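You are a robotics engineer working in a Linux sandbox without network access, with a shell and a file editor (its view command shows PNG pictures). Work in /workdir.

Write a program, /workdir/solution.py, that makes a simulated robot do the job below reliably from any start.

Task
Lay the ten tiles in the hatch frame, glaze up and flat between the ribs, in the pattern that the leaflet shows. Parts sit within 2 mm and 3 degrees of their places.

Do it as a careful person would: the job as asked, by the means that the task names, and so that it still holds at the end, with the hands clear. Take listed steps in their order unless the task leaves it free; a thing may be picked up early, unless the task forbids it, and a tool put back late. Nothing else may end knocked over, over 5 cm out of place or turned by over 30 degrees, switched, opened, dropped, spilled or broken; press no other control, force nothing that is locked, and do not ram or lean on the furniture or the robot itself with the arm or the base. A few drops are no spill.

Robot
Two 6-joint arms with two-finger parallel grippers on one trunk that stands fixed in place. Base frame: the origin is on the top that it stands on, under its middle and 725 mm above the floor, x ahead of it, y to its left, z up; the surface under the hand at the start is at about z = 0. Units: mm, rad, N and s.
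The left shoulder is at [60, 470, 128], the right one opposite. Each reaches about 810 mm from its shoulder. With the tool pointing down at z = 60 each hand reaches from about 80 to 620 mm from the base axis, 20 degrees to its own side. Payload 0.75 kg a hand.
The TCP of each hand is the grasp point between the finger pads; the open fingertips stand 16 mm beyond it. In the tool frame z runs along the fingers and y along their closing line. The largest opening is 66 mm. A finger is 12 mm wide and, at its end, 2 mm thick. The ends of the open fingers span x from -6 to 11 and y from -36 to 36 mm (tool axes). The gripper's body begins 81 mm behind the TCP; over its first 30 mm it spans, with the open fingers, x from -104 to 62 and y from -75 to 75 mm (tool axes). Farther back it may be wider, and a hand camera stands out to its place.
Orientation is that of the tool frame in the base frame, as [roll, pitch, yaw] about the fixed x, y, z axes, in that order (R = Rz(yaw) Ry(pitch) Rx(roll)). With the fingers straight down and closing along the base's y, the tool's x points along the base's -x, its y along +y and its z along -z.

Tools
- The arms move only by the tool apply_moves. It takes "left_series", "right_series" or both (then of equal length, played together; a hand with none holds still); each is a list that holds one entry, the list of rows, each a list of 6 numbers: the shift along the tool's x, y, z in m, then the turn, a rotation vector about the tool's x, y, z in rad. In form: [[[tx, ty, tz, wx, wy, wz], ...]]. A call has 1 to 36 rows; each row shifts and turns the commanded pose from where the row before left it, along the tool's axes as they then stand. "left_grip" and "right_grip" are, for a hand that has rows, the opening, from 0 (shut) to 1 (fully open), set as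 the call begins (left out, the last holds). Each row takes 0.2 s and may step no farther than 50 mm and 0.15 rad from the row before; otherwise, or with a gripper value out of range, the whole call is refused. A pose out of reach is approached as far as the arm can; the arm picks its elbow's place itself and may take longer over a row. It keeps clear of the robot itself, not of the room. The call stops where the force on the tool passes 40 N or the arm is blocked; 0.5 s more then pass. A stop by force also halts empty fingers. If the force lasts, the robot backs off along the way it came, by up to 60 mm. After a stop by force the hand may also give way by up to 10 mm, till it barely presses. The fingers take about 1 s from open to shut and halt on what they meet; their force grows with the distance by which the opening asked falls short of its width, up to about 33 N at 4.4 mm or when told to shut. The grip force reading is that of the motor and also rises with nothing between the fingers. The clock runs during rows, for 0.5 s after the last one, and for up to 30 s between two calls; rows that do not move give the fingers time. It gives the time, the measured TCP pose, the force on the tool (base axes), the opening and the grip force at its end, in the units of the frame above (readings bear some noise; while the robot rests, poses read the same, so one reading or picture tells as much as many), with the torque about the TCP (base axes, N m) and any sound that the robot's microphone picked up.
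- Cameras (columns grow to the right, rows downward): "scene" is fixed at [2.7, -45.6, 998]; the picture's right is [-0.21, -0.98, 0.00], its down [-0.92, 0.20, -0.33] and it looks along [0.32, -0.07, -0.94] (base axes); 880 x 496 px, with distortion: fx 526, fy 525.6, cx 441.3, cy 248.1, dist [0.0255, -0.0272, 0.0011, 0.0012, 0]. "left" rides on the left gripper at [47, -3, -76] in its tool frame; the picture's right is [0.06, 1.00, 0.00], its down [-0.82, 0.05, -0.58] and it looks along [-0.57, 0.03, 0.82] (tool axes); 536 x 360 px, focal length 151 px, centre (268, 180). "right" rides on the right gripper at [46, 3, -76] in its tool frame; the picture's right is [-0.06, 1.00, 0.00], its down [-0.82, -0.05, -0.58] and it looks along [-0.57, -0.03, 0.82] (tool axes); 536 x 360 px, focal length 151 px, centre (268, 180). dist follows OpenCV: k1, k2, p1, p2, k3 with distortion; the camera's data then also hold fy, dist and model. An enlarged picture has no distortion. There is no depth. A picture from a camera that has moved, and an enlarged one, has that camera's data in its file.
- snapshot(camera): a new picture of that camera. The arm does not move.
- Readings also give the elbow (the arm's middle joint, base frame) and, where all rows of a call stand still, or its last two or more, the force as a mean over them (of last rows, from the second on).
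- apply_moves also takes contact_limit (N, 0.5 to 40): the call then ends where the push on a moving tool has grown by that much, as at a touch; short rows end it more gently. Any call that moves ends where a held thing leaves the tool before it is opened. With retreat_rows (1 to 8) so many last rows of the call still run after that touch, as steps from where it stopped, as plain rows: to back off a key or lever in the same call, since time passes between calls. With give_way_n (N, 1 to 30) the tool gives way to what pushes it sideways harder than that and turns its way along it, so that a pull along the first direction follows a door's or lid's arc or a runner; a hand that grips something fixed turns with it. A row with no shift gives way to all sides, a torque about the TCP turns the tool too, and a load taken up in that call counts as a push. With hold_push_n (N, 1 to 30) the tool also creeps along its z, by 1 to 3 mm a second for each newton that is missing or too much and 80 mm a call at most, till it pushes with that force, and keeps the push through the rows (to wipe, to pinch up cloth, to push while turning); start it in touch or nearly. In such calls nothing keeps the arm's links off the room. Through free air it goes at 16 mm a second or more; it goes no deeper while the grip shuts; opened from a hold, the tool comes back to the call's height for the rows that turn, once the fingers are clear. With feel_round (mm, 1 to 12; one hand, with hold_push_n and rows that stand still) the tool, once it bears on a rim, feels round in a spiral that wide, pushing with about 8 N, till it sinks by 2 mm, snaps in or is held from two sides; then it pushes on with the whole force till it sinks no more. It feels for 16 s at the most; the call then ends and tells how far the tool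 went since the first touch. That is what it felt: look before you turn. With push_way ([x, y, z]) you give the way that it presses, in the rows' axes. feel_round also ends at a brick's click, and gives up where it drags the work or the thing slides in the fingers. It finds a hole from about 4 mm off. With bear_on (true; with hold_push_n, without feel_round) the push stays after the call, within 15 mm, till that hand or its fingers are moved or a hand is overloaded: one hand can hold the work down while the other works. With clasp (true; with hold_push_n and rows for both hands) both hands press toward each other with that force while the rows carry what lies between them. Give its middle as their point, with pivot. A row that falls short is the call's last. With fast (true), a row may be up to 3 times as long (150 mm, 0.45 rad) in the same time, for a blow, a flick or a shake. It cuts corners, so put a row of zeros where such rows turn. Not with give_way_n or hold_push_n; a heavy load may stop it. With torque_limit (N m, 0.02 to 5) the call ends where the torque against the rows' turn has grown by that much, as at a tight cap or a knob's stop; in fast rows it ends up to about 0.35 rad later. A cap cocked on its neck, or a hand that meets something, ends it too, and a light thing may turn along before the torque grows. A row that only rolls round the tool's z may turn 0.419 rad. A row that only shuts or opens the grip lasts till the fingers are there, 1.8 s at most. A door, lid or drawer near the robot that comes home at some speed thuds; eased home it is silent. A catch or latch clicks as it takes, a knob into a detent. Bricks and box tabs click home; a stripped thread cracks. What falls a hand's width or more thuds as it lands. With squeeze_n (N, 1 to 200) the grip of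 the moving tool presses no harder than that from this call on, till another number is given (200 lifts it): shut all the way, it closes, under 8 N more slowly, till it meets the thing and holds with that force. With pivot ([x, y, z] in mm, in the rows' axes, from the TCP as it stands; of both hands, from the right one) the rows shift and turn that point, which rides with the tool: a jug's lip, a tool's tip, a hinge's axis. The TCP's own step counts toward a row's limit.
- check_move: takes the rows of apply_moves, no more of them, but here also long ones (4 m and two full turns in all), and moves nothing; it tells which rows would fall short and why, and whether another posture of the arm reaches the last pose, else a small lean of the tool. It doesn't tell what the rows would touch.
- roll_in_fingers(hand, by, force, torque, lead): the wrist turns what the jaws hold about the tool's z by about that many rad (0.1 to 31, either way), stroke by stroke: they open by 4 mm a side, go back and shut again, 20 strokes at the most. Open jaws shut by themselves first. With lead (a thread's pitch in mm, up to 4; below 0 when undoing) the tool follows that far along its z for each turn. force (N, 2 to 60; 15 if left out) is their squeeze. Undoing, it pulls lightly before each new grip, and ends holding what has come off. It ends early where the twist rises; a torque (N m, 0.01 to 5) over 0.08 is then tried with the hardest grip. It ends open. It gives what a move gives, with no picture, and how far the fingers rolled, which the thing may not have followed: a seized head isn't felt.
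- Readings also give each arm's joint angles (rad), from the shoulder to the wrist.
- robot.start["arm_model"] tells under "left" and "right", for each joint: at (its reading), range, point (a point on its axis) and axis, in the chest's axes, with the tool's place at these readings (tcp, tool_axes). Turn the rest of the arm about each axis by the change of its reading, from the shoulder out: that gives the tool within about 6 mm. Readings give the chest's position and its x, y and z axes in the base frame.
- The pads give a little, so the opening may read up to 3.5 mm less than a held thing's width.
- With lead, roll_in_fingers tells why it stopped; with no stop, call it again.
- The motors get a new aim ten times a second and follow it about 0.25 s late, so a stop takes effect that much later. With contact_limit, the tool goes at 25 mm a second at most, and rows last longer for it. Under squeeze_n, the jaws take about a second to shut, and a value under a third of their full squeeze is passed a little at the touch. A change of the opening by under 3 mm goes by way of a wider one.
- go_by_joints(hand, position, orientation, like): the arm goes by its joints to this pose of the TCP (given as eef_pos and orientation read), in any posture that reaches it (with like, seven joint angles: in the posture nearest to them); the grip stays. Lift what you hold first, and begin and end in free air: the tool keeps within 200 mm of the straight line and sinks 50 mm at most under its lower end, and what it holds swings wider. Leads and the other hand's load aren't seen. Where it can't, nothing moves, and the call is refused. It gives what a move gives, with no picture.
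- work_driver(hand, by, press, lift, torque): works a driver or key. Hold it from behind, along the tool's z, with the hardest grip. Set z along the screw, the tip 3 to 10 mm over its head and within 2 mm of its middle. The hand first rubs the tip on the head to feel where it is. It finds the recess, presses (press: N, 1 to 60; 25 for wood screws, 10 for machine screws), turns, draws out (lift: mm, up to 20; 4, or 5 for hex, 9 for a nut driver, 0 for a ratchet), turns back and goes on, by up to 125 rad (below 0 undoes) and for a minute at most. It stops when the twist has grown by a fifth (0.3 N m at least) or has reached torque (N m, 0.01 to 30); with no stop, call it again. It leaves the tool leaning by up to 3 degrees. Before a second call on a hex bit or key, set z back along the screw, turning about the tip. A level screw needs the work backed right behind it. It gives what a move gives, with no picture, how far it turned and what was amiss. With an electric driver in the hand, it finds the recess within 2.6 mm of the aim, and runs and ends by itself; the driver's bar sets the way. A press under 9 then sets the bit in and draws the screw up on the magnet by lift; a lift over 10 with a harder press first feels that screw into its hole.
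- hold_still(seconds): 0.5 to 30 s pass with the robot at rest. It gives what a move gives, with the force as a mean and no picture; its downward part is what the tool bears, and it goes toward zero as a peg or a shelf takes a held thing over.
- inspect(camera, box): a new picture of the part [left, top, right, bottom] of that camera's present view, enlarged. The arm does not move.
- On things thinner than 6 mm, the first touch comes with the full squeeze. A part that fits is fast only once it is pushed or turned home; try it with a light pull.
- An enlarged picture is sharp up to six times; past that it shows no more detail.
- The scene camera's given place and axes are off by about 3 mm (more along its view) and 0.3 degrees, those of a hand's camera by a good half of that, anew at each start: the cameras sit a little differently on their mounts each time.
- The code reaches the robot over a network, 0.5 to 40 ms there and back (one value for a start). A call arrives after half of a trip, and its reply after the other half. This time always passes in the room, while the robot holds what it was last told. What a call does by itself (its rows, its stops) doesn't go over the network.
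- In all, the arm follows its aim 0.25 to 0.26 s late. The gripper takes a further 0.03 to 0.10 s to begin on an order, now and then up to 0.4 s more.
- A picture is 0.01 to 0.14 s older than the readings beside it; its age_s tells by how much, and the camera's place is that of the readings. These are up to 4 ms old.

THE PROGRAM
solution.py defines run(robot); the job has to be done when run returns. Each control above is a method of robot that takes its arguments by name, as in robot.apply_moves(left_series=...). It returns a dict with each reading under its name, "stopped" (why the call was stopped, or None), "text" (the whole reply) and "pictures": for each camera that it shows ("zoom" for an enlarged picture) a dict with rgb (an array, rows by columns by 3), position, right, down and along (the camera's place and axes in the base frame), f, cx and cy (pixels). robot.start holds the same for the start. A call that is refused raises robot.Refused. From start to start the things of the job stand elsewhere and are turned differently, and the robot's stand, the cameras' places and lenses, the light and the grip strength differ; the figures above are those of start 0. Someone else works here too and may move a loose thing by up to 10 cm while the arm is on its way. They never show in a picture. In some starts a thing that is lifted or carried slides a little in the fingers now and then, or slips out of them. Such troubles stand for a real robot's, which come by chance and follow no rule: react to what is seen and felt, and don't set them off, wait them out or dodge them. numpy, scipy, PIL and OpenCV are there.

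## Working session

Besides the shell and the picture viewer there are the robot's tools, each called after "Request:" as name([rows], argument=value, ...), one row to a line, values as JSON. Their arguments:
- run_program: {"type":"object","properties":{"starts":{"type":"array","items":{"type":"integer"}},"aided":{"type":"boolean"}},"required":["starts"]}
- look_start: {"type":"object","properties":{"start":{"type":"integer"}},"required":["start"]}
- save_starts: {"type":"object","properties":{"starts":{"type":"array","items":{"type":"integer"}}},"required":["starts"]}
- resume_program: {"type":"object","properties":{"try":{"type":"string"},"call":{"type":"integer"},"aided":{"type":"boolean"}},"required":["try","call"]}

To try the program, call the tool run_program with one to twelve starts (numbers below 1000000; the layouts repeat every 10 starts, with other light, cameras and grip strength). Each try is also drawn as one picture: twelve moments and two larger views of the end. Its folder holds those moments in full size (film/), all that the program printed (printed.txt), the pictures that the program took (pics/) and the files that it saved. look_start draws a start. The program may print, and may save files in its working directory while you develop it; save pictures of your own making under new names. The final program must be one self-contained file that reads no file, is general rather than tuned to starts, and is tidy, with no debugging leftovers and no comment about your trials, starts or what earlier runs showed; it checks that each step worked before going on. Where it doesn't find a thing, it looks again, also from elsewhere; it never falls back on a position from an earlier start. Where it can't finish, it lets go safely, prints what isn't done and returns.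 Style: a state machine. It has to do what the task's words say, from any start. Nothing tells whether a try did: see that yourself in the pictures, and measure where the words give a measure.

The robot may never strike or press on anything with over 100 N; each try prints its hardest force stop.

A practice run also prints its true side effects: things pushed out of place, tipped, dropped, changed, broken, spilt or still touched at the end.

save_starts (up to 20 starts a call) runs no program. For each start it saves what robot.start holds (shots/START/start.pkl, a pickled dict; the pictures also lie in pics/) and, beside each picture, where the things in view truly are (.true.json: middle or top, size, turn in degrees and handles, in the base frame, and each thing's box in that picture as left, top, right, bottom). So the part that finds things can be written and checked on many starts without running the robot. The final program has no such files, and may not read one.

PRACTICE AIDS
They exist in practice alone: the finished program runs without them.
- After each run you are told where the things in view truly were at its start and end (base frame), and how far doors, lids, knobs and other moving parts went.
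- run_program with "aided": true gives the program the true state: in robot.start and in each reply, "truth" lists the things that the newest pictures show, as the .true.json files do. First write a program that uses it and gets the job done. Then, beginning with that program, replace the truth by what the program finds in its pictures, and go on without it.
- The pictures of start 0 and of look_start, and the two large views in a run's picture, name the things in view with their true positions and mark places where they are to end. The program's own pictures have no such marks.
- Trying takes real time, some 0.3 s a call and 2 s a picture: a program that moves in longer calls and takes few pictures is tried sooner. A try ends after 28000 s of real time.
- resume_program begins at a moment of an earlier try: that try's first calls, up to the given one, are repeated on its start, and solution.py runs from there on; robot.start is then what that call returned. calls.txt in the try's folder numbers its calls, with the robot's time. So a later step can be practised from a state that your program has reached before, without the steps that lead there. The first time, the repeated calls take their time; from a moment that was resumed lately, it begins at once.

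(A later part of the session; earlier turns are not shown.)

```bash
cd /workdir; cat src/f_job.py
```

```text
# ---------------------------------------------------------------- the state machine

ATTEMPTS = 16  # picks and searches for one slot
SETBACKS = 3  # failed tries to lower a held tile, before it is set down and picked anew
FALSE_LEADS = 3  # places in a row at which a tile was not found, before all is surveyed anew
RUBS = 6  # on a tile that doesn't lie flat
HALTS = 40
TRACKED = spread_of(0.7, 0.5, 0.003, 0.004)  # doubt in a pose that was measured a moment ago
# In the frame's pose: on coming back to it, as the scene camera saw it, and as a hand's camera saw it from afar.
KNOWN, OVERLOOKED, GLIMPSED = (spread_of(shift, 0.1, 0.001, yaw) for shift, yaw in ((4, 0.02), (6, 0.025), (14, 0.05)))
LANDED = spread_of(2, 2, 0.1, 0.04)  # in the pose of a tile that was let go over its slot
SETTLED = LANDED / 4  # in that of a tile that was seen to lie flat a while ago
SEATED = spread_of(0.35, 0.05, 0.001, 0.008)  # in that of a tile between its ribs
# Doubt in the pose of a held tile, in the hand's axes: as it was gripped, and after it has slid.
GRIPPED = np.diag([0.5, 0.3, 0.4, 0.006, 0.012, 0.008]) ** 2
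SLID = np.diag([3, 0.4, 3, 0.01, 0.1, 0.01]) ** 2


def offset(colour, place, goal):
    """How far a tile's corners are from where they should be: sideways, lowest and highest."""
    points = corners(np.array(SIZES[colour]) / 2)
    shifts = carry(inverse(goal) @ place, points) - points
    return np.abs(shifts[:, :2]).max(), shifts[:, 2].min(), shifts[:, 2].max()


def between_fingers(picture, colour):
    """The picture for a tile between the fingers: its edge shows against them, unless it is black."""
    picture = copy(picture)
    picture.hidden = picture.hidden & (colour == "black")
    return picture


def without_tile(picture, colour, T, margin):
    picture = copy(picture)
    picture.hidden = picture.hidden | cover(picture, [(colour, T)], margin)
    return picture


def vantage(arm, point, height, swings=(0.5, -0.5, 1.0, -1.0)):
    """A pose from which the hand's camera looks down at a point."""
    yaw = np.arctan2(*(point[:2, 3] - arm.shoulder[:2, 3])[::-1])
    views = [arm.within_reach(flat(*point[:2, 3], yaw + swing, height) @ pose((-35, 0, 0))) for swing in swings]
    return min(views, key=lambda view: strain(arm, view))


def slant_views(arm, place):
    """A cost and two poses from which the camera looks across a tile from opposite corners."""
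    pairs = []
    for yaw in np.arange(0.5, 4) * QUARTER + yaw_of(place):
        wanted = [flat(*place[:2, 3], yaw, TRAVEL) @ pose((-28, side, 0)) for side in (-55, 55)]
        views = [arm.within_reach(view) for view in wanted]
        cost = sum(strain(arm, view) + apart(view, wish) / 2 for view, wish in zip(views, wanted))
        pairs.append((cost + abs(wrapped(yaw - yaw_of(arm.hand()))), views))
    return min(pairs, key=lambda pair: pair[0])


class Job:
    """Each state is a method that does one step, checks it and returns the next state."""

    def __init__(self, robot):
        self.robot, self.arms = robot, [Arm(robot, "left"), Arm(robot, "right")]
        self.world = World([arm.shoulder for arm in self.arms])
        self.arm, self.parked, self.calibrated = self.arms[0], set(), set()
        self.attempts, self.rubs = dict.fromkeys(SLOTS, 0), dict.fromkeys(SLOTS, 0)
        self.halts, self.setbacks, self.false_leads, self.reviewed = 0, 0, 0, False
        self.overview = None  # the scene camera's last picture
        self.frame_doubt, self.frame_lost = KNOWN, False
        self.unchecked = set()  # filled slots that are to be looked at
        self.seated = set()  # those whose tiles were seen to lie flat
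        self.missed = set()  # those at which the frame was not found on coming back
        self.slot = self.tile = self.tile_spread = self.grip = self.direct = None
        self.goal = self.landed = None  # in the frame: where the tile should lie, and where it does
        self.held = self.gripped = None  # the held tile's pose in the hand's axes: now, and at first
        self.standing = None  # of a tile on end: the foot of its glaze, with x toward its back, and its height

    def run(self):
        state = self.survey
        while state is not None:
            try:
                state = state()
            except Exception as reason:  # a halt, a refused call or a failed computation
                print(f"{state.__name__} was interrupted: {reason}")
                self.halts += 1
                state = self.recover if self.halts < HALTS else self.finish if self.halts < HALTS + 3 else None
        done = self.seated - self.unchecked
        missing = [f"{slot.colour} at ({slot.x}, {slot.y})" for slot in SLOTS if slot not in done]
        print("Not done: no tile was seen seated for " + ", ".join(missing) if missing else "All ten tiles are laid.")

    # ---- arms

    def other(self):
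        return self.arms[1 - self.arms.index(self.arm)]

    def park(self, arm):
        if arm not in self.parked:
            height = 220 if self.held is None or arm is not self.arm else TRAVEL
            arm.travel(flat(300, 1.1 * arm.shoulder[1, 3], np.pi, height))
            self.parked.add(arm)

    def take_turn(self, arm):
        self.arm = arm
        self.park(self.other())
        self.parked.discard(arm)

    def is_holding(self):
        return abs(self.arm.gap - self.grip.width) < 5

    def touch_down(self, place):
        """Lowers the tile till something holds it up. Gives how far above `place` that is."""
        arm = self.arm
        arm.go(raised(place, 8) @ inverse(self.held), 70)
        for height in (-3, -6, -9, -12):
            target = raised(place, height) @ inverse(self.held)
            arm.go(target, 20, touching=True)
            if arm.error(target)[2] < -3.5:
                break
        return (arm.hand() @ self.held - place)[2, 3]

    def release(self):
        self.held = None
        self.arm.grip(self.grip.width + 14)
        self.arm.rise(max(TRAVEL, self.arm.hand()[2, 3] + 25))

    def poking(self, point):
        """A handy pose in which the shut fingertips touch a point from above."""
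        arm, yaw = self.arm, yaw_of(self.arm.hand())
        hands = [arm.leaning(flat(*point[:2], yaw + k * QUARTER / 2, point[2])) for k in range(-3, 4)]
        return min(hands, key=lambda hand: strain(arm, raised(hand, 10)) + abs(wrapped(yaw_of(hand) - yaw)))

    # ---- looking

    def scene_plan(self):
        self.overview = Picture(self.robot.snapshot(camera="scene")["pictures"]["scene"])
        return Plan(self.overview, self.overview.place, self.world.frame)

    def plan_round(self, picture, place):
        x, y, z = place[:3, 3]
        return Plan(picture, self.arm.camera(), self.world.frame, (x - 200, x + 200, y - 200, y + 200), 1.5, z + THICK)

    def hand_plans(self):
        """Looks over the table with the hands' cameras, one view at a time."""
        for x, y in ((380, 450), (400, 170), (220, 130), (220, -130), (400, -170), (380, -450)):
            self.take_turn(self.arms[y < 0])
            self.arm.travel(vantage(self.arm, flat(x, y, 0), 170))
            self.arm.find_fingers()
            yield Plan(self.arm.look(None), self.arm.camera(), self.world.frame)

    def spot_frame(self, plan, doubt):
        """Takes the frame's pose from a plan; False if that doesn't show it."""
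        frame = plan.frame()
        if frame is not None:
            self.world.frame, self.frame_doubt = frame, doubt
        return frame is not None

    def sight_frame(self, picture):
        """Measures the frame where it is known roughly, and learns the arm's errors from it.
        Gives the fit, or None."""
        arm, world, doubt = self.arm, self.world, self.frame_doubt
        start, laid = inverse(arm.camera()) @ world.frame, world.laid_tiles()
        spread = arm.calibration.doubt(arm.q, world.frame) + doubt
        fit = fit_frame(picture, start, spread, laid)
        for seed in range(3):
            if sound(fit, 0.85, 40):
                break
            swept = sweep_frame(picture, start, spread, seed)
            fit = max(fit, fit_frame(picture, swept, NEARBY, laid), key=merit)
        if not sound(fit, 0.66, 30) or is_a_cell_off(picture, fit, laid):
            return None
        arm.calibration.learn(arm.q, arm.mount @ fit.pose, level(world.frame), fit.spread + doubt)
        world.frame, self.frame_doubt = arm.camera() @ fit.pose, KNOWN
        return fit

    def track_frame(self, picture, way):
        """Measures the frame again after the hand has gone a short way. Gives the fit, or None."""
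        arm, world = self.arm, self.world
        start, spread = inverse(arm.camera()) @ world.frame, TRACKED * (1 + way / 60) ** 2
        fit = fit_frame(picture, start, spread, world.laid_tiles(), (9, 4, 3))
        if not sound(fit, 0.6, 18):
            return self.sight_frame(picture)
        world.frame = arm.camera() @ fit.pose
        return fit

    def track_held(self, picture):
        """Measures how the tile sits in the fingers, and hides it from the rest of the picture.
        False if it isn't seen there, or has slid and is too narrow to be measured anew.
        A gleam can feign either, so after a setback it takes clearer signs."""
        arm, colour = self.arm, self.tile.colour
        if not self.is_holding():
            return False
        start, axes = inverse(arm.mount) @ self.gripped, adjoint(pose(rotation=self.gripped[:3, :3]))
        tight, loose, narrow = axes @ GRIPPED @ axes.T, axes @ SLID @ axes.T, SIZES[colour][1] < 30
        firm = fit_tile(between_fingers(picture, colour), colour, start, tight, (5, 3))
        slid = fit_tile(between_fingers(picture, colour), colour, start, loose, (16, 4, 3))
        has_slid = (merit(slid) - merit(firm) > (6 + 5 * self.setbacks if narrow else -1)
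                    and surprise(slid.pose, start, tight + slid.spread) > 14)
        fit = slid if has_slid else firm
        if not sound(fit, 0.35 - 0.1 * self.setbacks, 4):
            return False
        self.held = arm.mount @ fit.pose
        picture.hidden |= cover(picture, [(colour, fit.pose)], 1.0)
        return not (has_slid and narrow)

    def find_tile(self, picture, plan, colour):
        """The fit of the wanted tile in a picture, given the face that is up, and whether it lies on the table."""
        arm, world, expected, options = self.arm, self.world, self.tile.place, []
        guesses = [place for place, _ in plan.guesses(colour, world.others(self.tile))]
        for place in sorted(guesses, key=lambda guess: apart(guess, expected))[:2] + [expected]:
            place = max(alike(colour, place), key=lambda option: option[:3, 0] @ expected[:3, 0])
            doubt = arm.calibration.doubt(arm.q, place) + spread_of(4, 0.1, 0.001, 0.08)
            ray = arm.camera()[:3, 3] - carry(place, (0, 0, THICK))
            crowded = world.room(footprint(colour, level(place)), self.tile).min() < 6
            for height in (0, 5, 12, 19) if crowded or world.doubts(self.tile) or world.failures(place) > 1 else (0,):
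                start = pose(ray * (height - place[2, 3]) / ray[2]) @ level(place, place[2, 3])
                spread = doubt + spread_of(2, 4, 0.15, 0) * (height > 0)
                fit = fit_tile(picture, colour, inverse(arm.camera()) @ start, spread, (16, 6, 3))
                seen = arm.camera() @ fit.pose
                if not sound(fit, 0.58, 12) or not plan.shows(colour, seen) or world.is_laid(Tile(colour, seen)):
                    continue
                on_table = height == 0 and world.room(level(seen)[:3, 3], self.tile) > 5
                if on_table and sound(fit, 0.9, 20):
                    return fit, True
                options.append((fit.agree / fit.seen + 0.002 * fit.agree + 0.12 * on_table, fit, on_table))
        return max(options, key=lambda option: option[0])[1:] if options else (None, False)

    def find_standing(self, picture, again):
        """Whether the wanted tile stands on a long side; only `again` where it was pushed before."""
        glaze, (x, y) = glaze_name(self.tile.colour), self.tile.place[:2, 3]
        floor, height = FLOOR * self.world.is_astray(self.tile), SIZES[glaze][1]
        plan = Plan(picture, self.arm.camera(), None, (x - 90, x + 90, y - 90, y + 90), 0.6, floor + height)
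        for place, stripe in plan.standing(glaze):
            if stripe > 0.6 and (again or self.standing is None or apart(self.standing[0], place) > 12):
                self.standing = place @ pose((-0.7 * THICK, 0, floor)), height
                return True
        return False

    def track_tile(self):
        arm, (colour, place) = self.arm, self.tile
        fit = fit_tile(between_fingers(arm.look(), colour), colour, inverse(arm.camera()) @ place,
                       self.tile_spread + spread_of(1.5, 0.5, 0.004, 0.015))
        if sound(fit, 0.45, 7):
            self.update_tile(arm.camera() @ fit.pose, fit.spread)
        return sound(fit, 0.45, 7)

    def look_at_slot(self):
        frame = self.world.frame
        return self.arm.look_toward(frame[:3, 3], carry(frame @ self.goal, box_points(self.slot.colour)))

    def measure_laid(self):
        """Looks at the slot's tile from two sides. Gives its pose in the frame, that pose's
        covariance, and in how many of the pictures it was seen. An empty slot has the outline of
        a black tile, so that must be dark from one side at least."""
        arm, world, colour = self.arm, self.world, self.slot.colour
        place, spread = self.goal, SETTLED if self.slot in self.seated else LANDED
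        sights, present = 0, colour != "black"
        for view in slant_views(arm, world.frame @ self.goal)[1]:
            way = apart(view, arm.hand())
            arm.go(view, 120, OPEN)
            picture = self.look_at_slot()
            rest = without_tile(picture, colour, inverse(arm.camera()) @ world.frame @ place, 2.5)
            frame = self.track_frame(rest, way)
            if frame is None:
                continue
            both = spread + 4 * adjoint(place) @ frame.spread @ adjoint(place).T + spread_of(0.15, 0.15, 0.002, 0.002)
            fit = fit_tile(picture, colour, frame.pose @ place, both)
            present = present or is_dark(picture, fit.pose)
            if sound(fit, 0.56, 10):
                gain = spread @ np.linalg.inv(both)
                place = place @ twist(gain @ twist_of(inverse(frame.pose @ place) @ fit.pose))
                spread, sights = spread - gain @ (both - fit.spread) @ gain.T, sights + 1
        return place, spread, sights if present else 0

    # ---- keeping account

    def update_tile(self, place, spread=None, colour=None):
        self.world.forget(self.tile)
        self.tile, self.tile_spread = Tile(colour or self.tile.colour, place), spread
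        self.world.loose.append(self.tile)

    def count_as_laid(self):
        self.world.forget(self.tile)
        self.world.laid[self.slot] = self.goal
        self.unchecked.add(self.slot)
< truncated lines 285-373 >
...)
        seen = arm.camera() @ fit.pose
        moved = (colour != self.tile.colour or apart(seen, expected) > 30
                 or abs(wrapped(yaw_of(seen) - yaw_of(expected))) > 0.25)
        if on_table:
            doubt = spread_of(60, 0.1, 0.001, 0.5) if moved else spread_of(9, 0.1, 0.001, 0.05)
            arm.calibration.learn(arm.q, arm.mount @ fit.pose, level(seen if moved else expected), fit.spread + doubt)
        on_frame = not on_table and self.sight_frame(without_tile(picture, colour, fit.pose, 2.5))
        self.update_tile(arm.camera() @ fit.pose, fit.spread, colour)
        if on_frame and self.can_be_rubbed_in():
            self.count_as_laid()
            return self.rub_in
        moved |= abs(self.tile.place[2, 3] - expected[2, 3]) > 6
        if moved or np.isinf(world.pick_cost(arm, self.tile, self.grip)):
            return self.choose
        return self.grasp if self.grip.width else self.drag

    def seek_tile(self):
        """The tile was moved or has fallen: looks round from higher up."""
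        arm, world, (colour, place) = self.arm, self.world, self.tile
        world.forget(self.tile)
        for swings in ((0.5, -0.5), (2.1, -2.1)):
            arm.travel(vantage(arm, place, 150, swings), OPEN)
            found = world.guess([self.plan_round(arm.look(None), level(place, 4))], colour)
            if found:
                world.loose.append(found[0])
                return self.choose
        return self.survey

    def grasp(self):
        """Lowers the open fingers round the tile, shuts them and lifts it. Where they were held up
        before, the tile may lie on something unseen, and a shallower grip will do."""
        arm, grip, world = self.arm, self.grip, self.world
        opening = grip.width + 2 * np.clip(world.finger_room(self.tile, grip) - 4, 2.5, 7.5)
        slack, shallower = min(1.5, (opening - grip.width) / 5), np.clip(world.failures(self.tile.place) - 1, 0, 4)

        def target(height):
            return arm.leaning(raised(self.tile.place @ grip.hand, height))

        def lower(height, leeway):
            arm.go(target(height), 70 if height else 30, opening)
            for _ in range(4):
                if not self.track_tile():
                    return False
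                if arm.is_at(target(height), slack, leeway, 0.025, 0.02):
                    return True
                if not arm.settle(target(height), 0.8 * slack, 0.8 * leeway, 0.02, 0.015, tries=4) and not height:
                    break
            return arm.is_at(target(height), 2 * slack, 2 * leeway + shallower, 0.05, 0.05)

        world.failed_grips.append((arm, target(0)))
        if lower(14, 2.5) and lower(0, 0.7):
            arm.grip(0)
            if self.is_holding():
                held = inverse(arm.hand()) @ self.tile.place
                squared = turn(np.cross(held[:3, :3] @ grip.hand[:3, 1], (0, 1, 0))) @ held[:3, :3]
                self.held = self.gripped = pose(held[:3, 3] * (1, 0, 1), squared)
                self.setbacks = self.false_leads = 0
                world.forget(self.tile)
                arm.rise(TRAVEL + self.tile.place[2, 3] / 2)
                world.failed_grips.pop()
                return self.turn_over if grip.turning else self.carry_over if self.direct else self.set_down
            world.fallen.append(self.tile)
            arm.grip(opening)
        arm.rise(TRAVEL)
        return self.choose

    def drag(self):
        """Presses the shut fingers on a tile that can't be gripped where it lies, and draws it into the open.
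        The next look at it tells whether it has followed."""
        arm, world = self.arm, self.world
        hand, place = arm.leaning(self.tile.place @ self.grip.hand), world.drag_place(arm, self.tile, self.grip)
        world.failed_grips.append((arm, hand))
        if place is None:
            return self.choose
        shift = (place - self.tile.place)[:3, 3]
        depth = 1.6 + apart(hand, arm.shoulder) / 250  # the arm is stiffer near its base
        arm.go(arm.within_reach(raised(hand, 28)), 80, 0)
        arm.go(raised(hand, 5), 40)
        arm.settle(raised(hand, 5), 3.0, 1.5, 0.05, 0.2, tries=3)
        arm.draw(raised(hand, -depth), shift)
        self.update_tile(place)
        arm.go(raised(pose(shift) @ hand, 15), 60, touching=True)
        arm.rise(TRAVEL)
        return self.choose

    def turn_over(self):
        """Stands a tile that lay on its face on end, by swinging the hand from one lean to the other."""
        stood, *self.standing = upended(Tile(self.tile.colour, level(self.tile.place)), self.grip)
        self.arm.go(raised(stood, 30) @ inverse(self.held), 60)
        if not self.is_holding():
            return self.recover
        self.touch_down(stood)
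        self.release()
        return self.topple

    def topple(self):
        """Pushes a standing tile over onto its back. The fingers rise with its edge, or it would only slide."""
        arm, (foot, height) = self.arm, self.standing
        hand = arm.within_reach(self.poking(carry(foot, (-17, 0, height - (9 if foot[2, 3] > 4 else 14)))))
        arm.rise(foot[2, 3] + height + 20)
        arm.go(arm.within_reach(raised(hand, 32)), 80, 0)
        arm.go(hand, 40)
        arm.settle(hand, 3.0, 1.5, 0.05, 0.2, tries=3)
        arm.go(arm.within_reach(pose(44 * foot[:3, 0] + 17 * UP) @ hand), 40, touching=True)
        self.update_tile(level(foot @ pose((THICK + height / 2, 0, 0))))
        self.world.fallen.append(self.tile)
        arm.rise(TRAVEL)
        return self.seek_tile

    def set_down(self):
        """Sets the tile on the table where the other arm can take it, or where it can be turned over.
        While the frame is lost, the only place known to be free is the one that the tile came from."""
        arm, world, colour = self.arm, self.world, self.tile.colour
        if self.setbacks > SETBACKS + 1:
            return self.let_go
        self.parked.discard(arm)
        grip = Grip(inverse(self.held), self.grip.width)
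        takers = (self.other(), arm) if colour in GLAZES else (arm, self.other())
        places = (world.free_place(arm, taker, colour, grip) for taker in takers)
        place = next((place for place in places if place is not None), None)
        if place is None or self.frame_lost and self.setbacks <= SETBACKS and not world.is_astray(self.tile):
            place = level(self.tile.place)
        arm.travel(raised(place, 10) @ inverse(self.held))
        self.track_held(arm.look())
        if not self.is_holding():
            return self.recover
        if self.touch_down(place) > 4 and self.setbacks <= SETBACKS:  # something unseen lies there
            world.obstacles.append(place)
            self.setbacks += 1
            arm.rise(TRAVEL)
            return self.set_down
        self.release()
        self.update_tile(place)
        return self.choose

    def let_go(self):
        """Where the hand gets nowhere with its tile, it sets it gently on whatever lies below."""
        place = level(self.arm.hand() @ self.held)
        if self.world.room(footprint(self.tile.colour, place)).min() < 3:
            place = raised(place, FLOOR + THICK)
        self.touch_down(place)
        self.release()
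        self.update_tile(place)
        return self.choose

    def carry_over(self):
        """Brings the tile over its slot and finds the frame from there; after a setback, from
        higher up and nearer the frame's middle."""
        arm, world = self.arm, self.world
        self.parked.discard(arm)
        cost, self.goal = world.best_goal(arm, self.slot, Grip(inverse(self.held), self.grip.width))
        if np.isinf(cost):
            return self.set_down
        aside = pose(self.setbacks * np.r_[-0.3 * self.goal[:2, 3], 12])
        arm.travel(world.frame @ aside @ raised(self.goal, 40) @ inverse(self.held))
        picture = arm.look()
        if not self.track_held(picture):
            return self.recover
        self.frame_lost = not self.sight_frame(picture)
        return self.seek_frame if self.frame_lost else self.lay

    def seek_frame(self):
        """The frame is not seen under the hand: steps aside, so that the scene camera can look for it."""
        self.park(self.arm)
        self.spot_frame(self.scene_plan(), OVERLOOKED)
        return self.set_back

    def lay(self):
        """Lowers the tile in two stages, squaring it to the slot in each, and lets go just over the ribs."""
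        arm, world, colour = self.arm, self.world, self.tile.colour
        hand, lowest = self.goal @ inverse(self.held), RIDGE - FLOOR + 0.6
        if world.beside_tiles(world.frame @ hand, self.grip.width):
            lowest = max(lowest, FLOOR + THICK + 1.0 - fingertips(hand, self.grip.width)[:, 2].min())

        def target(height):
            return world.frame @ raised(self.goal, height) @ inverse(self.held)

        for height, sideways, leeway in ((15, 1.4, 2.0), (lowest, 0.6, 1.2)):
            way, free = np.linalg.norm(arm.error(target(height))[:3]), True
            arm.go(target(height), 60 if height > 12 else 25)
            for lenience in np.linspace(1, 2, 7):
                picture = arm.look()
                if not self.track_held(picture):
                    return self.recover
                if not self.track_frame(picture, way):
                    return self.set_back
                off, low, high = offset(colour, inverse(world.frame) @ arm.hand() @ self.held, self.goal)
                between_ribs, above = off < 2.5 and high < 2.4, (low + high) / 2 - height
                if between_ribs or off < lenience * sideways and above < lenience * leeway:
                    break
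                if height < 12 and (off > 4 or not free) or lenience == 2:
                    return self.set_back
                way, free = 0, arm.settle(target(height), 0.65 * sideways, leeway, tries=4)
        self.held, self.rubs[self.slot] = None, 0
        self.count_as_laid()
        arm.grip(self.grip.width + 7)
        return self.check

    def set_back(self):
        """The tile didn't get to its slot: starts over, or sets it down and checks those that are laid."""
        self.setbacks += 1
        self.arm.rise(TRAVEL)
        if self.setbacks < SETBACKS:
            return self.carry_over
        self.attempts[self.slot] += 2
        self.unchecked = set(self.world.laid)
        return self.set_down

    def check(self):
        """Judges whether the tile lies flat between its ribs. One that rides on a rib stands
        2 to 4 mm high there; each rub makes that less likely, so the bounds grow with the rubs.
        A black tile merges with its dark joints and is hard to judge, so it is always rubbed once."""
        world, slot = self.world, self.slot
        self.arm.rise(TRAVEL - 5)
        self.landed, spread, sights = self.measure_laid()
        (off, _, high), trust = offset(slot.colour, self.landed, self.goal), min(self.rubs[slot], 3)
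        highest = 1.0 + 0.5 * trust if slot.colour != "black" else 1.5 + 0.5 * trust if trust else -np.inf
        if sights >= (2 if trust < 2 else 1) and high < highest and off < 1.3 + 0.3 * trust:
            error = twist_of(inverse(self.goal) @ self.landed)
            world.laid[slot] = self.goal @ twist(SEATED @ np.linalg.solve(spread + SEATED, error))
            self.seated.add(slot)
            if world.loose:
                world.notice(self.scene_plan(), 1.0, trusted=True)
        elif self.rubs[slot] < RUBS and sights == 2 and off < 3.5 and high < 7:
            return self.rub_in
        else:
            self.seated.discard(slot)
            if self.rubs[slot] < RUBS and self.attempts[slot] < ATTEMPTS:
                world.loose.append(Tile(slot.colour, world.frame @ world.laid.pop(slot)))
                world.fallen.append(world.loose[-1])
        self.unchecked.discard(slot)
        return self.choose

    def rub_in(self):
        """Presses on a tile that rides on a rib and rubs it toward its place, till it drops in."""
        arm, frame = self.arm, self.world.frame
        self.rubs[self.slot] += 1
        top = carry(frame @ self.landed, (0, 0, THICK))
        hand = self.poking(top)
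        arm.go(arm.within_reach(raised(hand, 20)), 120, 0)
        arm.go(raised(hand, 5), 40)
        arm.settle(raised(hand, 5), 2.0, 2.0, 0.05, 0.2, tries=3)
        back = (frame @ self.goal - frame @ self.landed)[:2, 3]
        angles = np.arctan2(back[1], back[0]) + np.arange(17) * np.pi / 4
        sizes = np.linspace(1, 0.3, len(angles)) * min(9, 4.5 + 1.5 * self.rubs[self.slot])
        depth = min(4.5, 3 + top[2] - carry(frame @ self.goal, (0, 0, THICK))[2])
        arm.rub(raised(hand, -depth), [*(back + sizes[:, None] * np.c_[np.cos(angles), np.sin(angles)]), back])
        arm.go(raised(hand, 12), 60, touching=True)
        return self.check

    def revisit(self):
        """Goes back to a laid tile for a check; where the frame isn't seen, it is first looked for."""
        self.slot = min(self.unchecked, key=SLOTS.index)
        self.goal = slot_pose(self.slot)
        place = self.world.frame @ self.goal
        self.take_turn(min(self.arms, key=lambda arm: slant_views(arm, place)[0] + 2 * (arm is not self.arm)))
        self.arm.travel(slant_views(self.arm, place)[1][0], OPEN)
        if self.sight_frame(self.look_at_slot()) or self.slot in self.missed:
            return self.check
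        self.missed.add(self.slot)
        return self.survey

    def recover(self):
        """After a stop or a lost tile: goes on with what the fingers still hold, else looks for it."""
        arm, was_held = self.arm, self.held
        self.parked.clear()
        arm.play([arm.command] * 6)
        if was_held is not None and self.is_holding():
            arm.rise(TRAVEL)
            if self.direct and self.track_held(arm.look()):
                return self.set_back
            self.setbacks += 1
            return self.set_down
        self.held = None
        if was_held is not None:
            self.update_tile(level(arm.hand() @ was_held))
            self.world.fallen.append(self.tile)
        arm.rise(TRAVEL)
        arm.grip(OPEN)
        return self.survey if was_held is None else self.seek_tile

    def review(self):
        """Once at the end: checks every tile again, and gives each empty slot more tries."""
        if self.reviewed:
            return self.finish
        self.reviewed, self.unchecked = True, set(self.world.laid)
        self.attempts = dict.fromkeys(SLOTS, ATTEMPTS // 2)
        self.rubs = {slot: min(rubs + 1, 3) for slot, rubs in self.rubs.items()}
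        return self.choose

    def finish(self):
        """Sets down what is still held, and takes the hands away."""
        if self.held is not None and self.is_holding():
            self.let_go()
        self.held = None
        for arm in self.arms:
            self.park(arm)
        return None


def run(robot):
    Job(robot).run()
```

```bash
cd /workdir; sed -n 283,376p src/f_job.py; cat src/e_plan.py
```

```text
        self.world.laid[self.slot] = self.goal
        self.unchecked.add(self.slot)

    def can_be_rubbed_in(self):
        """Whether the tile lies so near its slot that a rub is better than a new grip."""
        world, (colour, place) = self.world, self.tile
        if colour != self.slot.colour:
            return False
        self.landed = inverse(world.frame) @ place
        self.goal = min(alike(colour, slot_pose(self.slot)), key=lambda goal: offset(colour, self.landed, goal)[0])
        limit = 12 if self.rubs[self.slot] <= world.failures(place) else 3.5
        return offset(colour, self.landed, self.goal)[0] < limit

    # ---- states

    def survey(self):
        """Both hands stand back for the scene camera; where it misses the frame, the hands look for it."""
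        for arm in sorted(self.arms, key=lambda arm: apart(arm.hand(), arm.shoulder)):
            arm.find_fingers()
            self.park(arm)
        if not self.spot_frame(self.scene_plan(), OVERLOOKED):
            for plan in self.hand_plans():
                if self.spot_frame(plan, GLIMPSED):
                    break
        self.frame_lost = False
        return self.finish if self.world.frame is None else self.calibrate

    def calibrate(self):
        """Each hand takes a close look at the frame once, which shows how its readings are off.
        So does one hand whenever the frame was only glimpsed."""
        for arm in sorted(self.arms, key=lambda arm: -apart(arm.shoulder, self.world.frame)):
            if arm not in self.calibrated or self.frame_doubt is GLIMPSED:
                self.take_turn(arm)
                arm.travel(vantage(arm, self.world.frame, 110))
                self.sight_frame(arm.look())
                self.calibrated.add(arm)
        return self.list_tiles

    def list_tiles(self):
        """Finds the loose tiles; what the scene camera missed, the hands look for."""
        world, views = self.world, self.hand_plans()
        plans, world.loose = [Plan(self.overview, self.overview.place, world.frame)], []
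        world.notice(plans[0], 1.0, trusted=True)
        while not world.complete() and (plan := next(views, None)):
            plans.append(plan)
            world.notice(plan, 1.7, trusted=False)
        for colour in GLAZES:
            for _ in range(world.lacking(colour) - sum(tile.colour.startswith(colour) for tile in world.loose)):
                world.loose += world.guess(plans, colour)[:1]
        return self.choose

    def choose(self):
        """Takes the next slot in the leaflet's order, and picks arm, tile and grip for it."""
        if self.frame_lost:
            return self.survey
        if self.unchecked:
            return self.revisit
        waiting = [slot for slot in SLOTS if slot not in self.world.laid and self.attempts[slot] < ATTEMPTS]
        if not waiting:
            return self.review
        self.slot = waiting[0]
        self.attempts[self.slot] += 1
        best = self.world.best_pick(self.arms, self.slot)
        if best is None:
            self.attempts[self.slot] += 3
            return self.survey
        arm, self.tile, self.grip, self.direct = best
        self.take_turn(arm)
        return self.approach

    def approach(self):
        """Hovers by the tile and finds it with the hand's camera."""
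        arm, world, (colour, expected) = self.arm, self.world, self.tile
        hand, behind = expected @ self.grip.hand, pose((-8 if SIZES[colour][0] > OPEN else -22, 0, 0))
        world.failed_grips.append((arm, hand))  # till the tile is found
        arm.travel(raised(hand, 35) if self.grip.turning else level(hand, TRAVEL + expected[2, 3]) @ behind, OPEN)
        arm.find_fingers()
        picture = arm.look()
        plan = self.plan_round(picture, expected)
        glaze, upset = glaze_name(colour), colour not in GLAZES or world.may_be_upset(self.tile)
        for colour in (glaze + " back", glaze) if upset else (glaze,):
            fit, on_table = self.find_tile(picture, plan, colour)
            if fit is not None:
                break
        if upset and (fit is None or not sound(fit, 0.8, 20)) and self.find_standing(picture, fit is None):
            return self.topple
        if fit is None:
            world.misleading.append(self.tile)
            self.false_leads += 1
            return self.seek_tile if self.false_leads % FALSE_LEADS else self.survey
        world.failed_grips.pop()
        seen = arm.camera() @ fit.pose
        moved = (colour != self.tile.colour or apart(seen, expected) > 30
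                 or abs(wrapped(yaw_of(seen) - yaw_of(expected))) > 0.25)


# ---------------------------------------------------------------- what lies where, and how to take it

DEPTH = 5.0  # how far the fingertips reach down a tile's side
# In the hand's axes: the gripper's outline, and the points that must keep BASE_RADIUS from the arm's base.
BODY = [(x, side * y, 97) for x, y in ((-104, 35), (-25, 75), (25, 75), (75, 25)) for side in (-1, 1)]
BULK = [(20, 75, 97), (20, -75, 97), (-28, 75, 97), (-28, -75, 97), (38, 0, 140), (-57, 0, 140)]
BASE_RADIUS = 120.0
RELAY_COST = 4.5  # of setting a tile down for a new grip or for the other arm
DRAG_COST = 25.0  # of drawing a tile over the table, out of a spot where it is hard to grip
DRAG = 50.0  # how far it is drawn
TURNING_LEAN = 0.55  # of the hand that takes a tile to turn it over

Tile = namedtuple("Tile", "colour place")
# The hand's pose in the tile's axes, the tile's width between the fingers, and whether it is to be turned over.
Grip = namedtuple("Grip", "hand width turning", defaults=[False])


def alike(colour, place):
    """The poses in which a tile looks the same as at `place`."""
    square = SIZES[colour][0] == SIZES[colour][1]
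    return [place @ flat(0, 0, k * QUARTER) for k in range(0, 4, 1 if square else 2)]


def grips(colour):
    for k in range(4):
        length, width = np.roll(SIZES[colour], k)
        hand = flat(0, 0, k * QUARTER, THICK - DEPTH)
        if width < OPEN:
            for pitch in (0, 0.14, -0.14, 0.3, -0.3, 0.45, -0.45):
                yield Grip(hand @ twist((0, 0, 0, 0, pitch, 0)), width)
        if 30 < width < OPEN and colour not in GLAZES:
            yield Grip(hand @ twist((min(9, 0.35 * length) - length / 2, 0, -0.5, 0, -TURNING_LEAN, 0)), width, True)


def pokes():
    """Grips of no width, to drag a tile by its top. The hand leans back, so that its camera faces the tile."""
    for yaw, lean in product(np.arange(12) * np.pi / 6, (0, 0.25, 0.5)):
        yield Grip(flat(0, 0, yaw, THICK + 5 * lean) @ twist((0, 0, 0, 0, -lean, 0)), 0)


def pitch_of(grip):
    return np.arccos(min(1, grip.hand[2, 2]))


def upended(tile, grip):
    """Rolls a tile over the edge that is farthest from the fingers, as far as the hand can lean.
    Gives the tile's pose then, that edge (x points away from the fingers) and the tile's height."""
    height = sum(SIZES[tile.colour]) - grip.width
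    edge = tile.place @ flat(0, 0, yaw_of(grip.hand)) @ pose((height / 2, 0, 0))
    roll = TURNING_LEAN + (0.93 if height < 30 else 1.15)
    return edge @ twist((0, 0, 0, 0, roll, 0)) @ inverse(edge) @ tile.place, level(edge), height


def footprint(colour, place, margin=0.0):
    return carry(place, along(outline(np.array(SIZES[colour]) / 2 + margin), 8)[0])


def fingertips(hand, gap):
    return carry(hand, [(x, side * (gap / 2 + 1.5), 0) for x in (-6, 0, 6) for side in (-1, 1)])


def strain(arm, hand):
    """How awkward a pose of the hand is: by the arm's stretch, and by how near the gripper's body
    comes to the leaflet at the back, the arm's own base and the trunk."""
    q = arm.joints(hand)
    if q is None or abs(q[5]) > arm.chain.limits[5, 1] - 0.25:
        return np.inf
    read = arm.chain.forward(q)[0]
    body, bulk = carry(hand, [*BODY, WRIST])[:, :2], carry(read, BULK)[:, :2]
    excess = [(np.linalg.norm(carry(hand, WRIST) - arm.shoulder[:3, 3]) - 540) / 22,
              (BASE_RADIUS + 6 - np.linalg.norm(bulk - arm.shoulder[:2, 3], axis=1).min()) / 2,
              (body[:, 0].max() - 470) / 35,
              (150 - np.linalg.norm(body - arm.shoulder[:2, 3], axis=1).min()) / 25,
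              (100 - np.linalg.norm(body, axis=1).min()) / 20,
              (14 - trunk_room(hand, read)) / 3]
    return (np.maximum(excess, 0) ** 2).sum() + 0.08 * q[5] ** 2


class World:
    """Where the frame and the tiles are believed to be."""

    def __init__(self, bases):
        self.feet = [(TRUNK, 55), *((base, 112) for base in bases)]  # the robot's own, each with its radius
        self.frame = None
        self.loose = []  # tiles, in the base frame
        self.laid = {}  # for each filled slot, the tile's pose in the frame
        self.fallen = []  # where tiles fell or were pushed, so that they may lie any way up
        self.obstacles = []  # where a tile that was being set down met something
        self.misleading = []  # tiles that were not there on a closer look
        self.failed_grips = []  # the arm and its hand's pose for each pick that came to nothing

    def laid_tiles(self):
        return [Tile(slot.colour, place) for slot, place in self.laid.items()]

    def lacking(self, colour):
        return sum(slot.colour == colour for slot in SLOTS if slot not in self.laid)

    def complete(self):
        return len(self.loose) + len(self.laid) >= len(SLOTS)

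    def forget(self, tile):
        self.loose = [other for other in self.loose if other is not tile]

    def is_laid(self, tile):
        return any(colour == tile.colour and apart(self.frame @ place, tile.place) < 22
                   for colour, place in self.laid_tiles())

    def others(self, tile):
        """All tiles but one, loose or laid, in the base frame."""
        return ([other for other in self.loose if other is not tile]
                + [Tile(colour, self.frame @ place) for colour, place in self.laid_tiles()])

    def is_astray(self, tile):
        """Whether a loose tile lies on the frame or on another tile."""
        return tile.place[2, 3] > 6 or over_frame(self.frame, tile.place[:3, 3])

    def blocks(self, tile, slot):
        points = footprint(tile.colour, inverse(self.frame @ slot_pose(slot)) @ tile.place, -3)
        return self.is_astray(tile) and (np.abs(points[:, :2]) < np.array(SIZES[slot.colour]) / 2).all(1).any()

    def doubts(self, tile):
        """How often such a tile was looked for there in vain."""
        return sum(colour == tile.colour and apart(place, tile.place) < 20 for colour, place in self.misleading)

    def failures(self, place):
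        return sum(apart(hand, place) < 25 for _, hand in self.failed_grips)

    def notice(self, plan, slack, trusted):
        """Takes up the loose tiles of a plan; a trusted one overrules what was known."""
        loose = [tile for tile in self.loose if tile.colour not in GLAZES]
        for colour in GLAZES:
            seen = [Tile(colour, place) for place in plan.tiles(colour, slack)]
            seen = sorted((tile for tile in seen if not self.is_laid(tile)), key=self.doubts)
            known = [tile for tile in self.loose if tile.colour == colour]
            first, second = (seen, known) if trusted else (known, seen)
            for tile in first:
                second.sort(key=lambda other: -apart(other.place, tile.place))
                if second and apart(second[-1].place, tile.place) < (30 if trusted else 70):
                    second.pop()
            loose += (first + second)[:self.lacking(colour)]
        self.loose = loose

    def from_fall(self, tile):
        """The distance of a tile from the nearest place where one of its kind fell."""
        return min((apart(place, tile.place) for colour, place in self.fallen
                    if glaze_name(colour) == glaze_name(tile.colour)), default=np.inf)

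    def may_be_upset(self, tile):
        return self.from_fall(tile) < 150

    def guess(self, plans, colour):
        """Tiles that some plans may show besides those known, the likeliest first, short of those that misled."""
        glaze, known, scored = glaze_name(colour), self.others(None), []
        for plan in plans:
            scored += [(Tile(glaze, place), score) for place, score in plan.guesses(glaze, known)]
            upset = [(Tile(glaze + " back", place), score) for place, score in plan.guesses(glaze + " back", known)]
            upset += [(Tile(glaze, place @ flat(0, 0, QUARTER)), 0.3) for place, _ in plan.standing(glaze)]
            scored += [(tile, score) for tile, score in upset if self.may_be_upset(tile)]
        scored.sort(key=lambda entry: self.doubts(entry[0]) + min(self.from_fall(entry[0]) / 100, 2.5) - entry[1])
        return [tile for tile, _ in scored
                if self.doubts(tile) < 2 and all(apart(tile.place, foot) > radius for foot, radius in self.feet)]

    def room(self, points, without=None):
        """For each point, the distance to the nearest thing that stands higher than it."""
        boxes = [(place, np.array(SIZES[colour]) / 2, place[2, 3] + THICK) for colour, place in self.others(without)]
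        boxes += [(self.frame, OUTER, RIDGE), (self.frame @ pose((0, OUTER[1], 0)), (25, 18), RIDGE)]
        room = np.full(points.shape[:-1], np.inf)
        for place, half, top in boxes:
            beyond = np.maximum(np.abs(carry(inverse(place), points)[..., :2]) - half, 0)
            room = np.minimum(room, np.where(points[..., 2] < top, np.linalg.norm(beyond, axis=-1), np.inf))
        return room

    def finger_room(self, tile, grip):
        return self.room(fingertips(tile.place @ grip.hand, grip.width), tile).min()

    def pick_cost(self, arm, tile, grip):
        hand, crowding = tile.place @ grip.hand, max(0, 14 - self.finger_room(tile, grip)) / 2.5
        failures = sum(failed is arm and apart(tried, hand) < 25 and tried[:3, 0] @ hand[:3, 0] > 0.97
                       for failed, tried in self.failed_grips)
        lean = self.turning_cost(arm, tile, grip) if grip.turning else 45 * pitch_of(grip)
        dragging = 0 if grip.width else np.inf if self.is_astray(tile) else DRAG_COST
        return strain(arm, arm.leaning(raised(hand, 12))) + crowding ** 2 + lean + dragging + 6 * failures

    def turning_cost(self, arm, tile, grip):
        """Of standing a tile on end where it lies; it needs room to fall, and the leaning gripper needs room too."""
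        stood, edge, height = upended(tile, grip)
        hand, ahead = stood @ grip.hand, pose(edge[:3, 0] * (height + THICK)) @ tile.place
        room = self.room(np.vstack([footprint(tile.colour, ahead), carry(raised(hand, -12), BODY)]), tile).min()
        folded = min(apart(T @ grip.hand @ pose(WRIST), arm.shoulder) for T in (tile.place, stood))
        cramped = (max(0, 25 - room) / 4) ** 2 + (max(0, 260 - folded) / 25) ** 2
        return np.inf if self.is_astray(tile) else strain(arm, raised(hand, 30)) + cramped

    def beside_tiles(self, hand, width):
        """Whether the fingers, holding a tile in its slot, come down on a neighbour."""
        return self.room(fingertips(level(hand, RIM), width + 6)).min() < 2

    def best_goal(self, arm, slot, grip):
        """The cost and the pose in the frame of the best way round to lay a tile so gripped."""
        options = []
        for goal in alike(slot.colour, slot_pose(slot)):
            hand = goal @ grip.hand
            outlook = np.abs(carry(hand, (60, 0, 0))[:2]) - INNER
            cost = (strain(arm, raised(self.frame @ hand, 20)) + max(0, outlook.max() + 20) / 25
                    + self.beside_tiles(self.frame @ hand, grip.width))
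            options.append((cost, goal))
        return min(options, key=lambda option: option[0])

    def best_pick(self, arms, slot):
        """The arm, tile and grip that best fill or clear a slot, and whether that arm lays the tile."""
        tiles = [tile for tile in self.loose if tile.colour not in GLAZES or self.blocks(tile, slot)]
        tiles = tiles or [tile for tile in self.loose if tile.colour == slot.colour]
        laying = {arm: [self.best_goal(arm, slot, grip)[0] for grip in grips(slot.colour)] for arm in arms}
        least, best, relay = np.inf, None, RELAY_COST + min(map(min, laying.values()))
        for arm, tile in product(arms, tiles):
            for k, grip in enumerate([*grips(tile.colour), *pokes()]):
                fit_to_lay = tile.colour == slot.colour and grip.width and pitch_of(grip) < 0.2
                direct = laying[arm][k] if fit_to_lay else np.inf
                cost = (self.pick_cost(arm, tile, grip) + min(direct, relay) + 8 * self.doubts(tile)
                        - 80 * self.is_astray(tile) - 12 * grip.turning)
                if cost < least:
                    least, best = cost, (arm, tile, grip, direct <= relay)
        return best

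    def drag_place(self, arm, tile, poke):
        """The place, along a free way, to which a tile is best drawn; None if it is hemmed in."""
        least, best = np.inf, None
        for yaw in np.arange(12) * np.pi / 6:
            way = [pose(share * DRAG * turn(yaw * UP)[:, 0]) @ tile.place for share in (0.3, 0.65, 1)]
            if self.room(np.array([footprint(tile.colour, place) for place in way]), tile).min() > 2:
                cost = strain(arm, way[-1] @ poke.hand) + min(
                    strain(arm, way[-1] @ grip.hand) + 45 * pitch_of(grip) for grip in grips(tile.colour))
                cost += (max(0, 25 - self.room(footprint(tile.colour, way[-1]), tile).min()) / 5) ** 2
                if cost < least:
                    least, best = cost, way[-1]
        return best

    def free_place(self, arm, taker, colour, grip):
        """A free place on the table where `arm` can set a tile down and `taker` can pick it up."""
        ring = footprint(colour, np.eye(4))
        places = [flat(x, y, yaw) for x in range(130, 440, 15) for y in range(-240, 241, 15)
                  for yaw in np.arange(6) * np.pi / 6]
        places = [place for place in places if max(apart(place, a.shoulder) for a in (arm, taker)) < 590]
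        room = self.room(np.array([carry(place, ring) for place in places])).min(1)
        bumps = np.array([sum(apart(place, other) < 65 for other in self.obstacles) for place in places])
        crowding = (np.maximum(0, 40 - room) / 9) ** 2 + 15 * bumps
        rough = [max(0, max(apart(place, a.shoulder) for a in (arm, taker)) - 500) / 25
                 + max(0, 190 - place[0, 3]) / 30 for place in places] + crowding
        least, best = np.inf, None
        for k in np.argsort(rough)[:25]:
            taking = min(self.pick_cost(taker, Tile(colour, places[k]), option)
                         for option in grips(colour) if option.turning or colour in GLAZES and pitch_of(option) < 0.1)
            for place in alike(colour, places[k]):
                cost = crowding[k] + taking + strain(arm, raised(place @ grip.hand, 20))
                if cost < least and room[k] > 8:
                    least, best = cost, place
        return best
```

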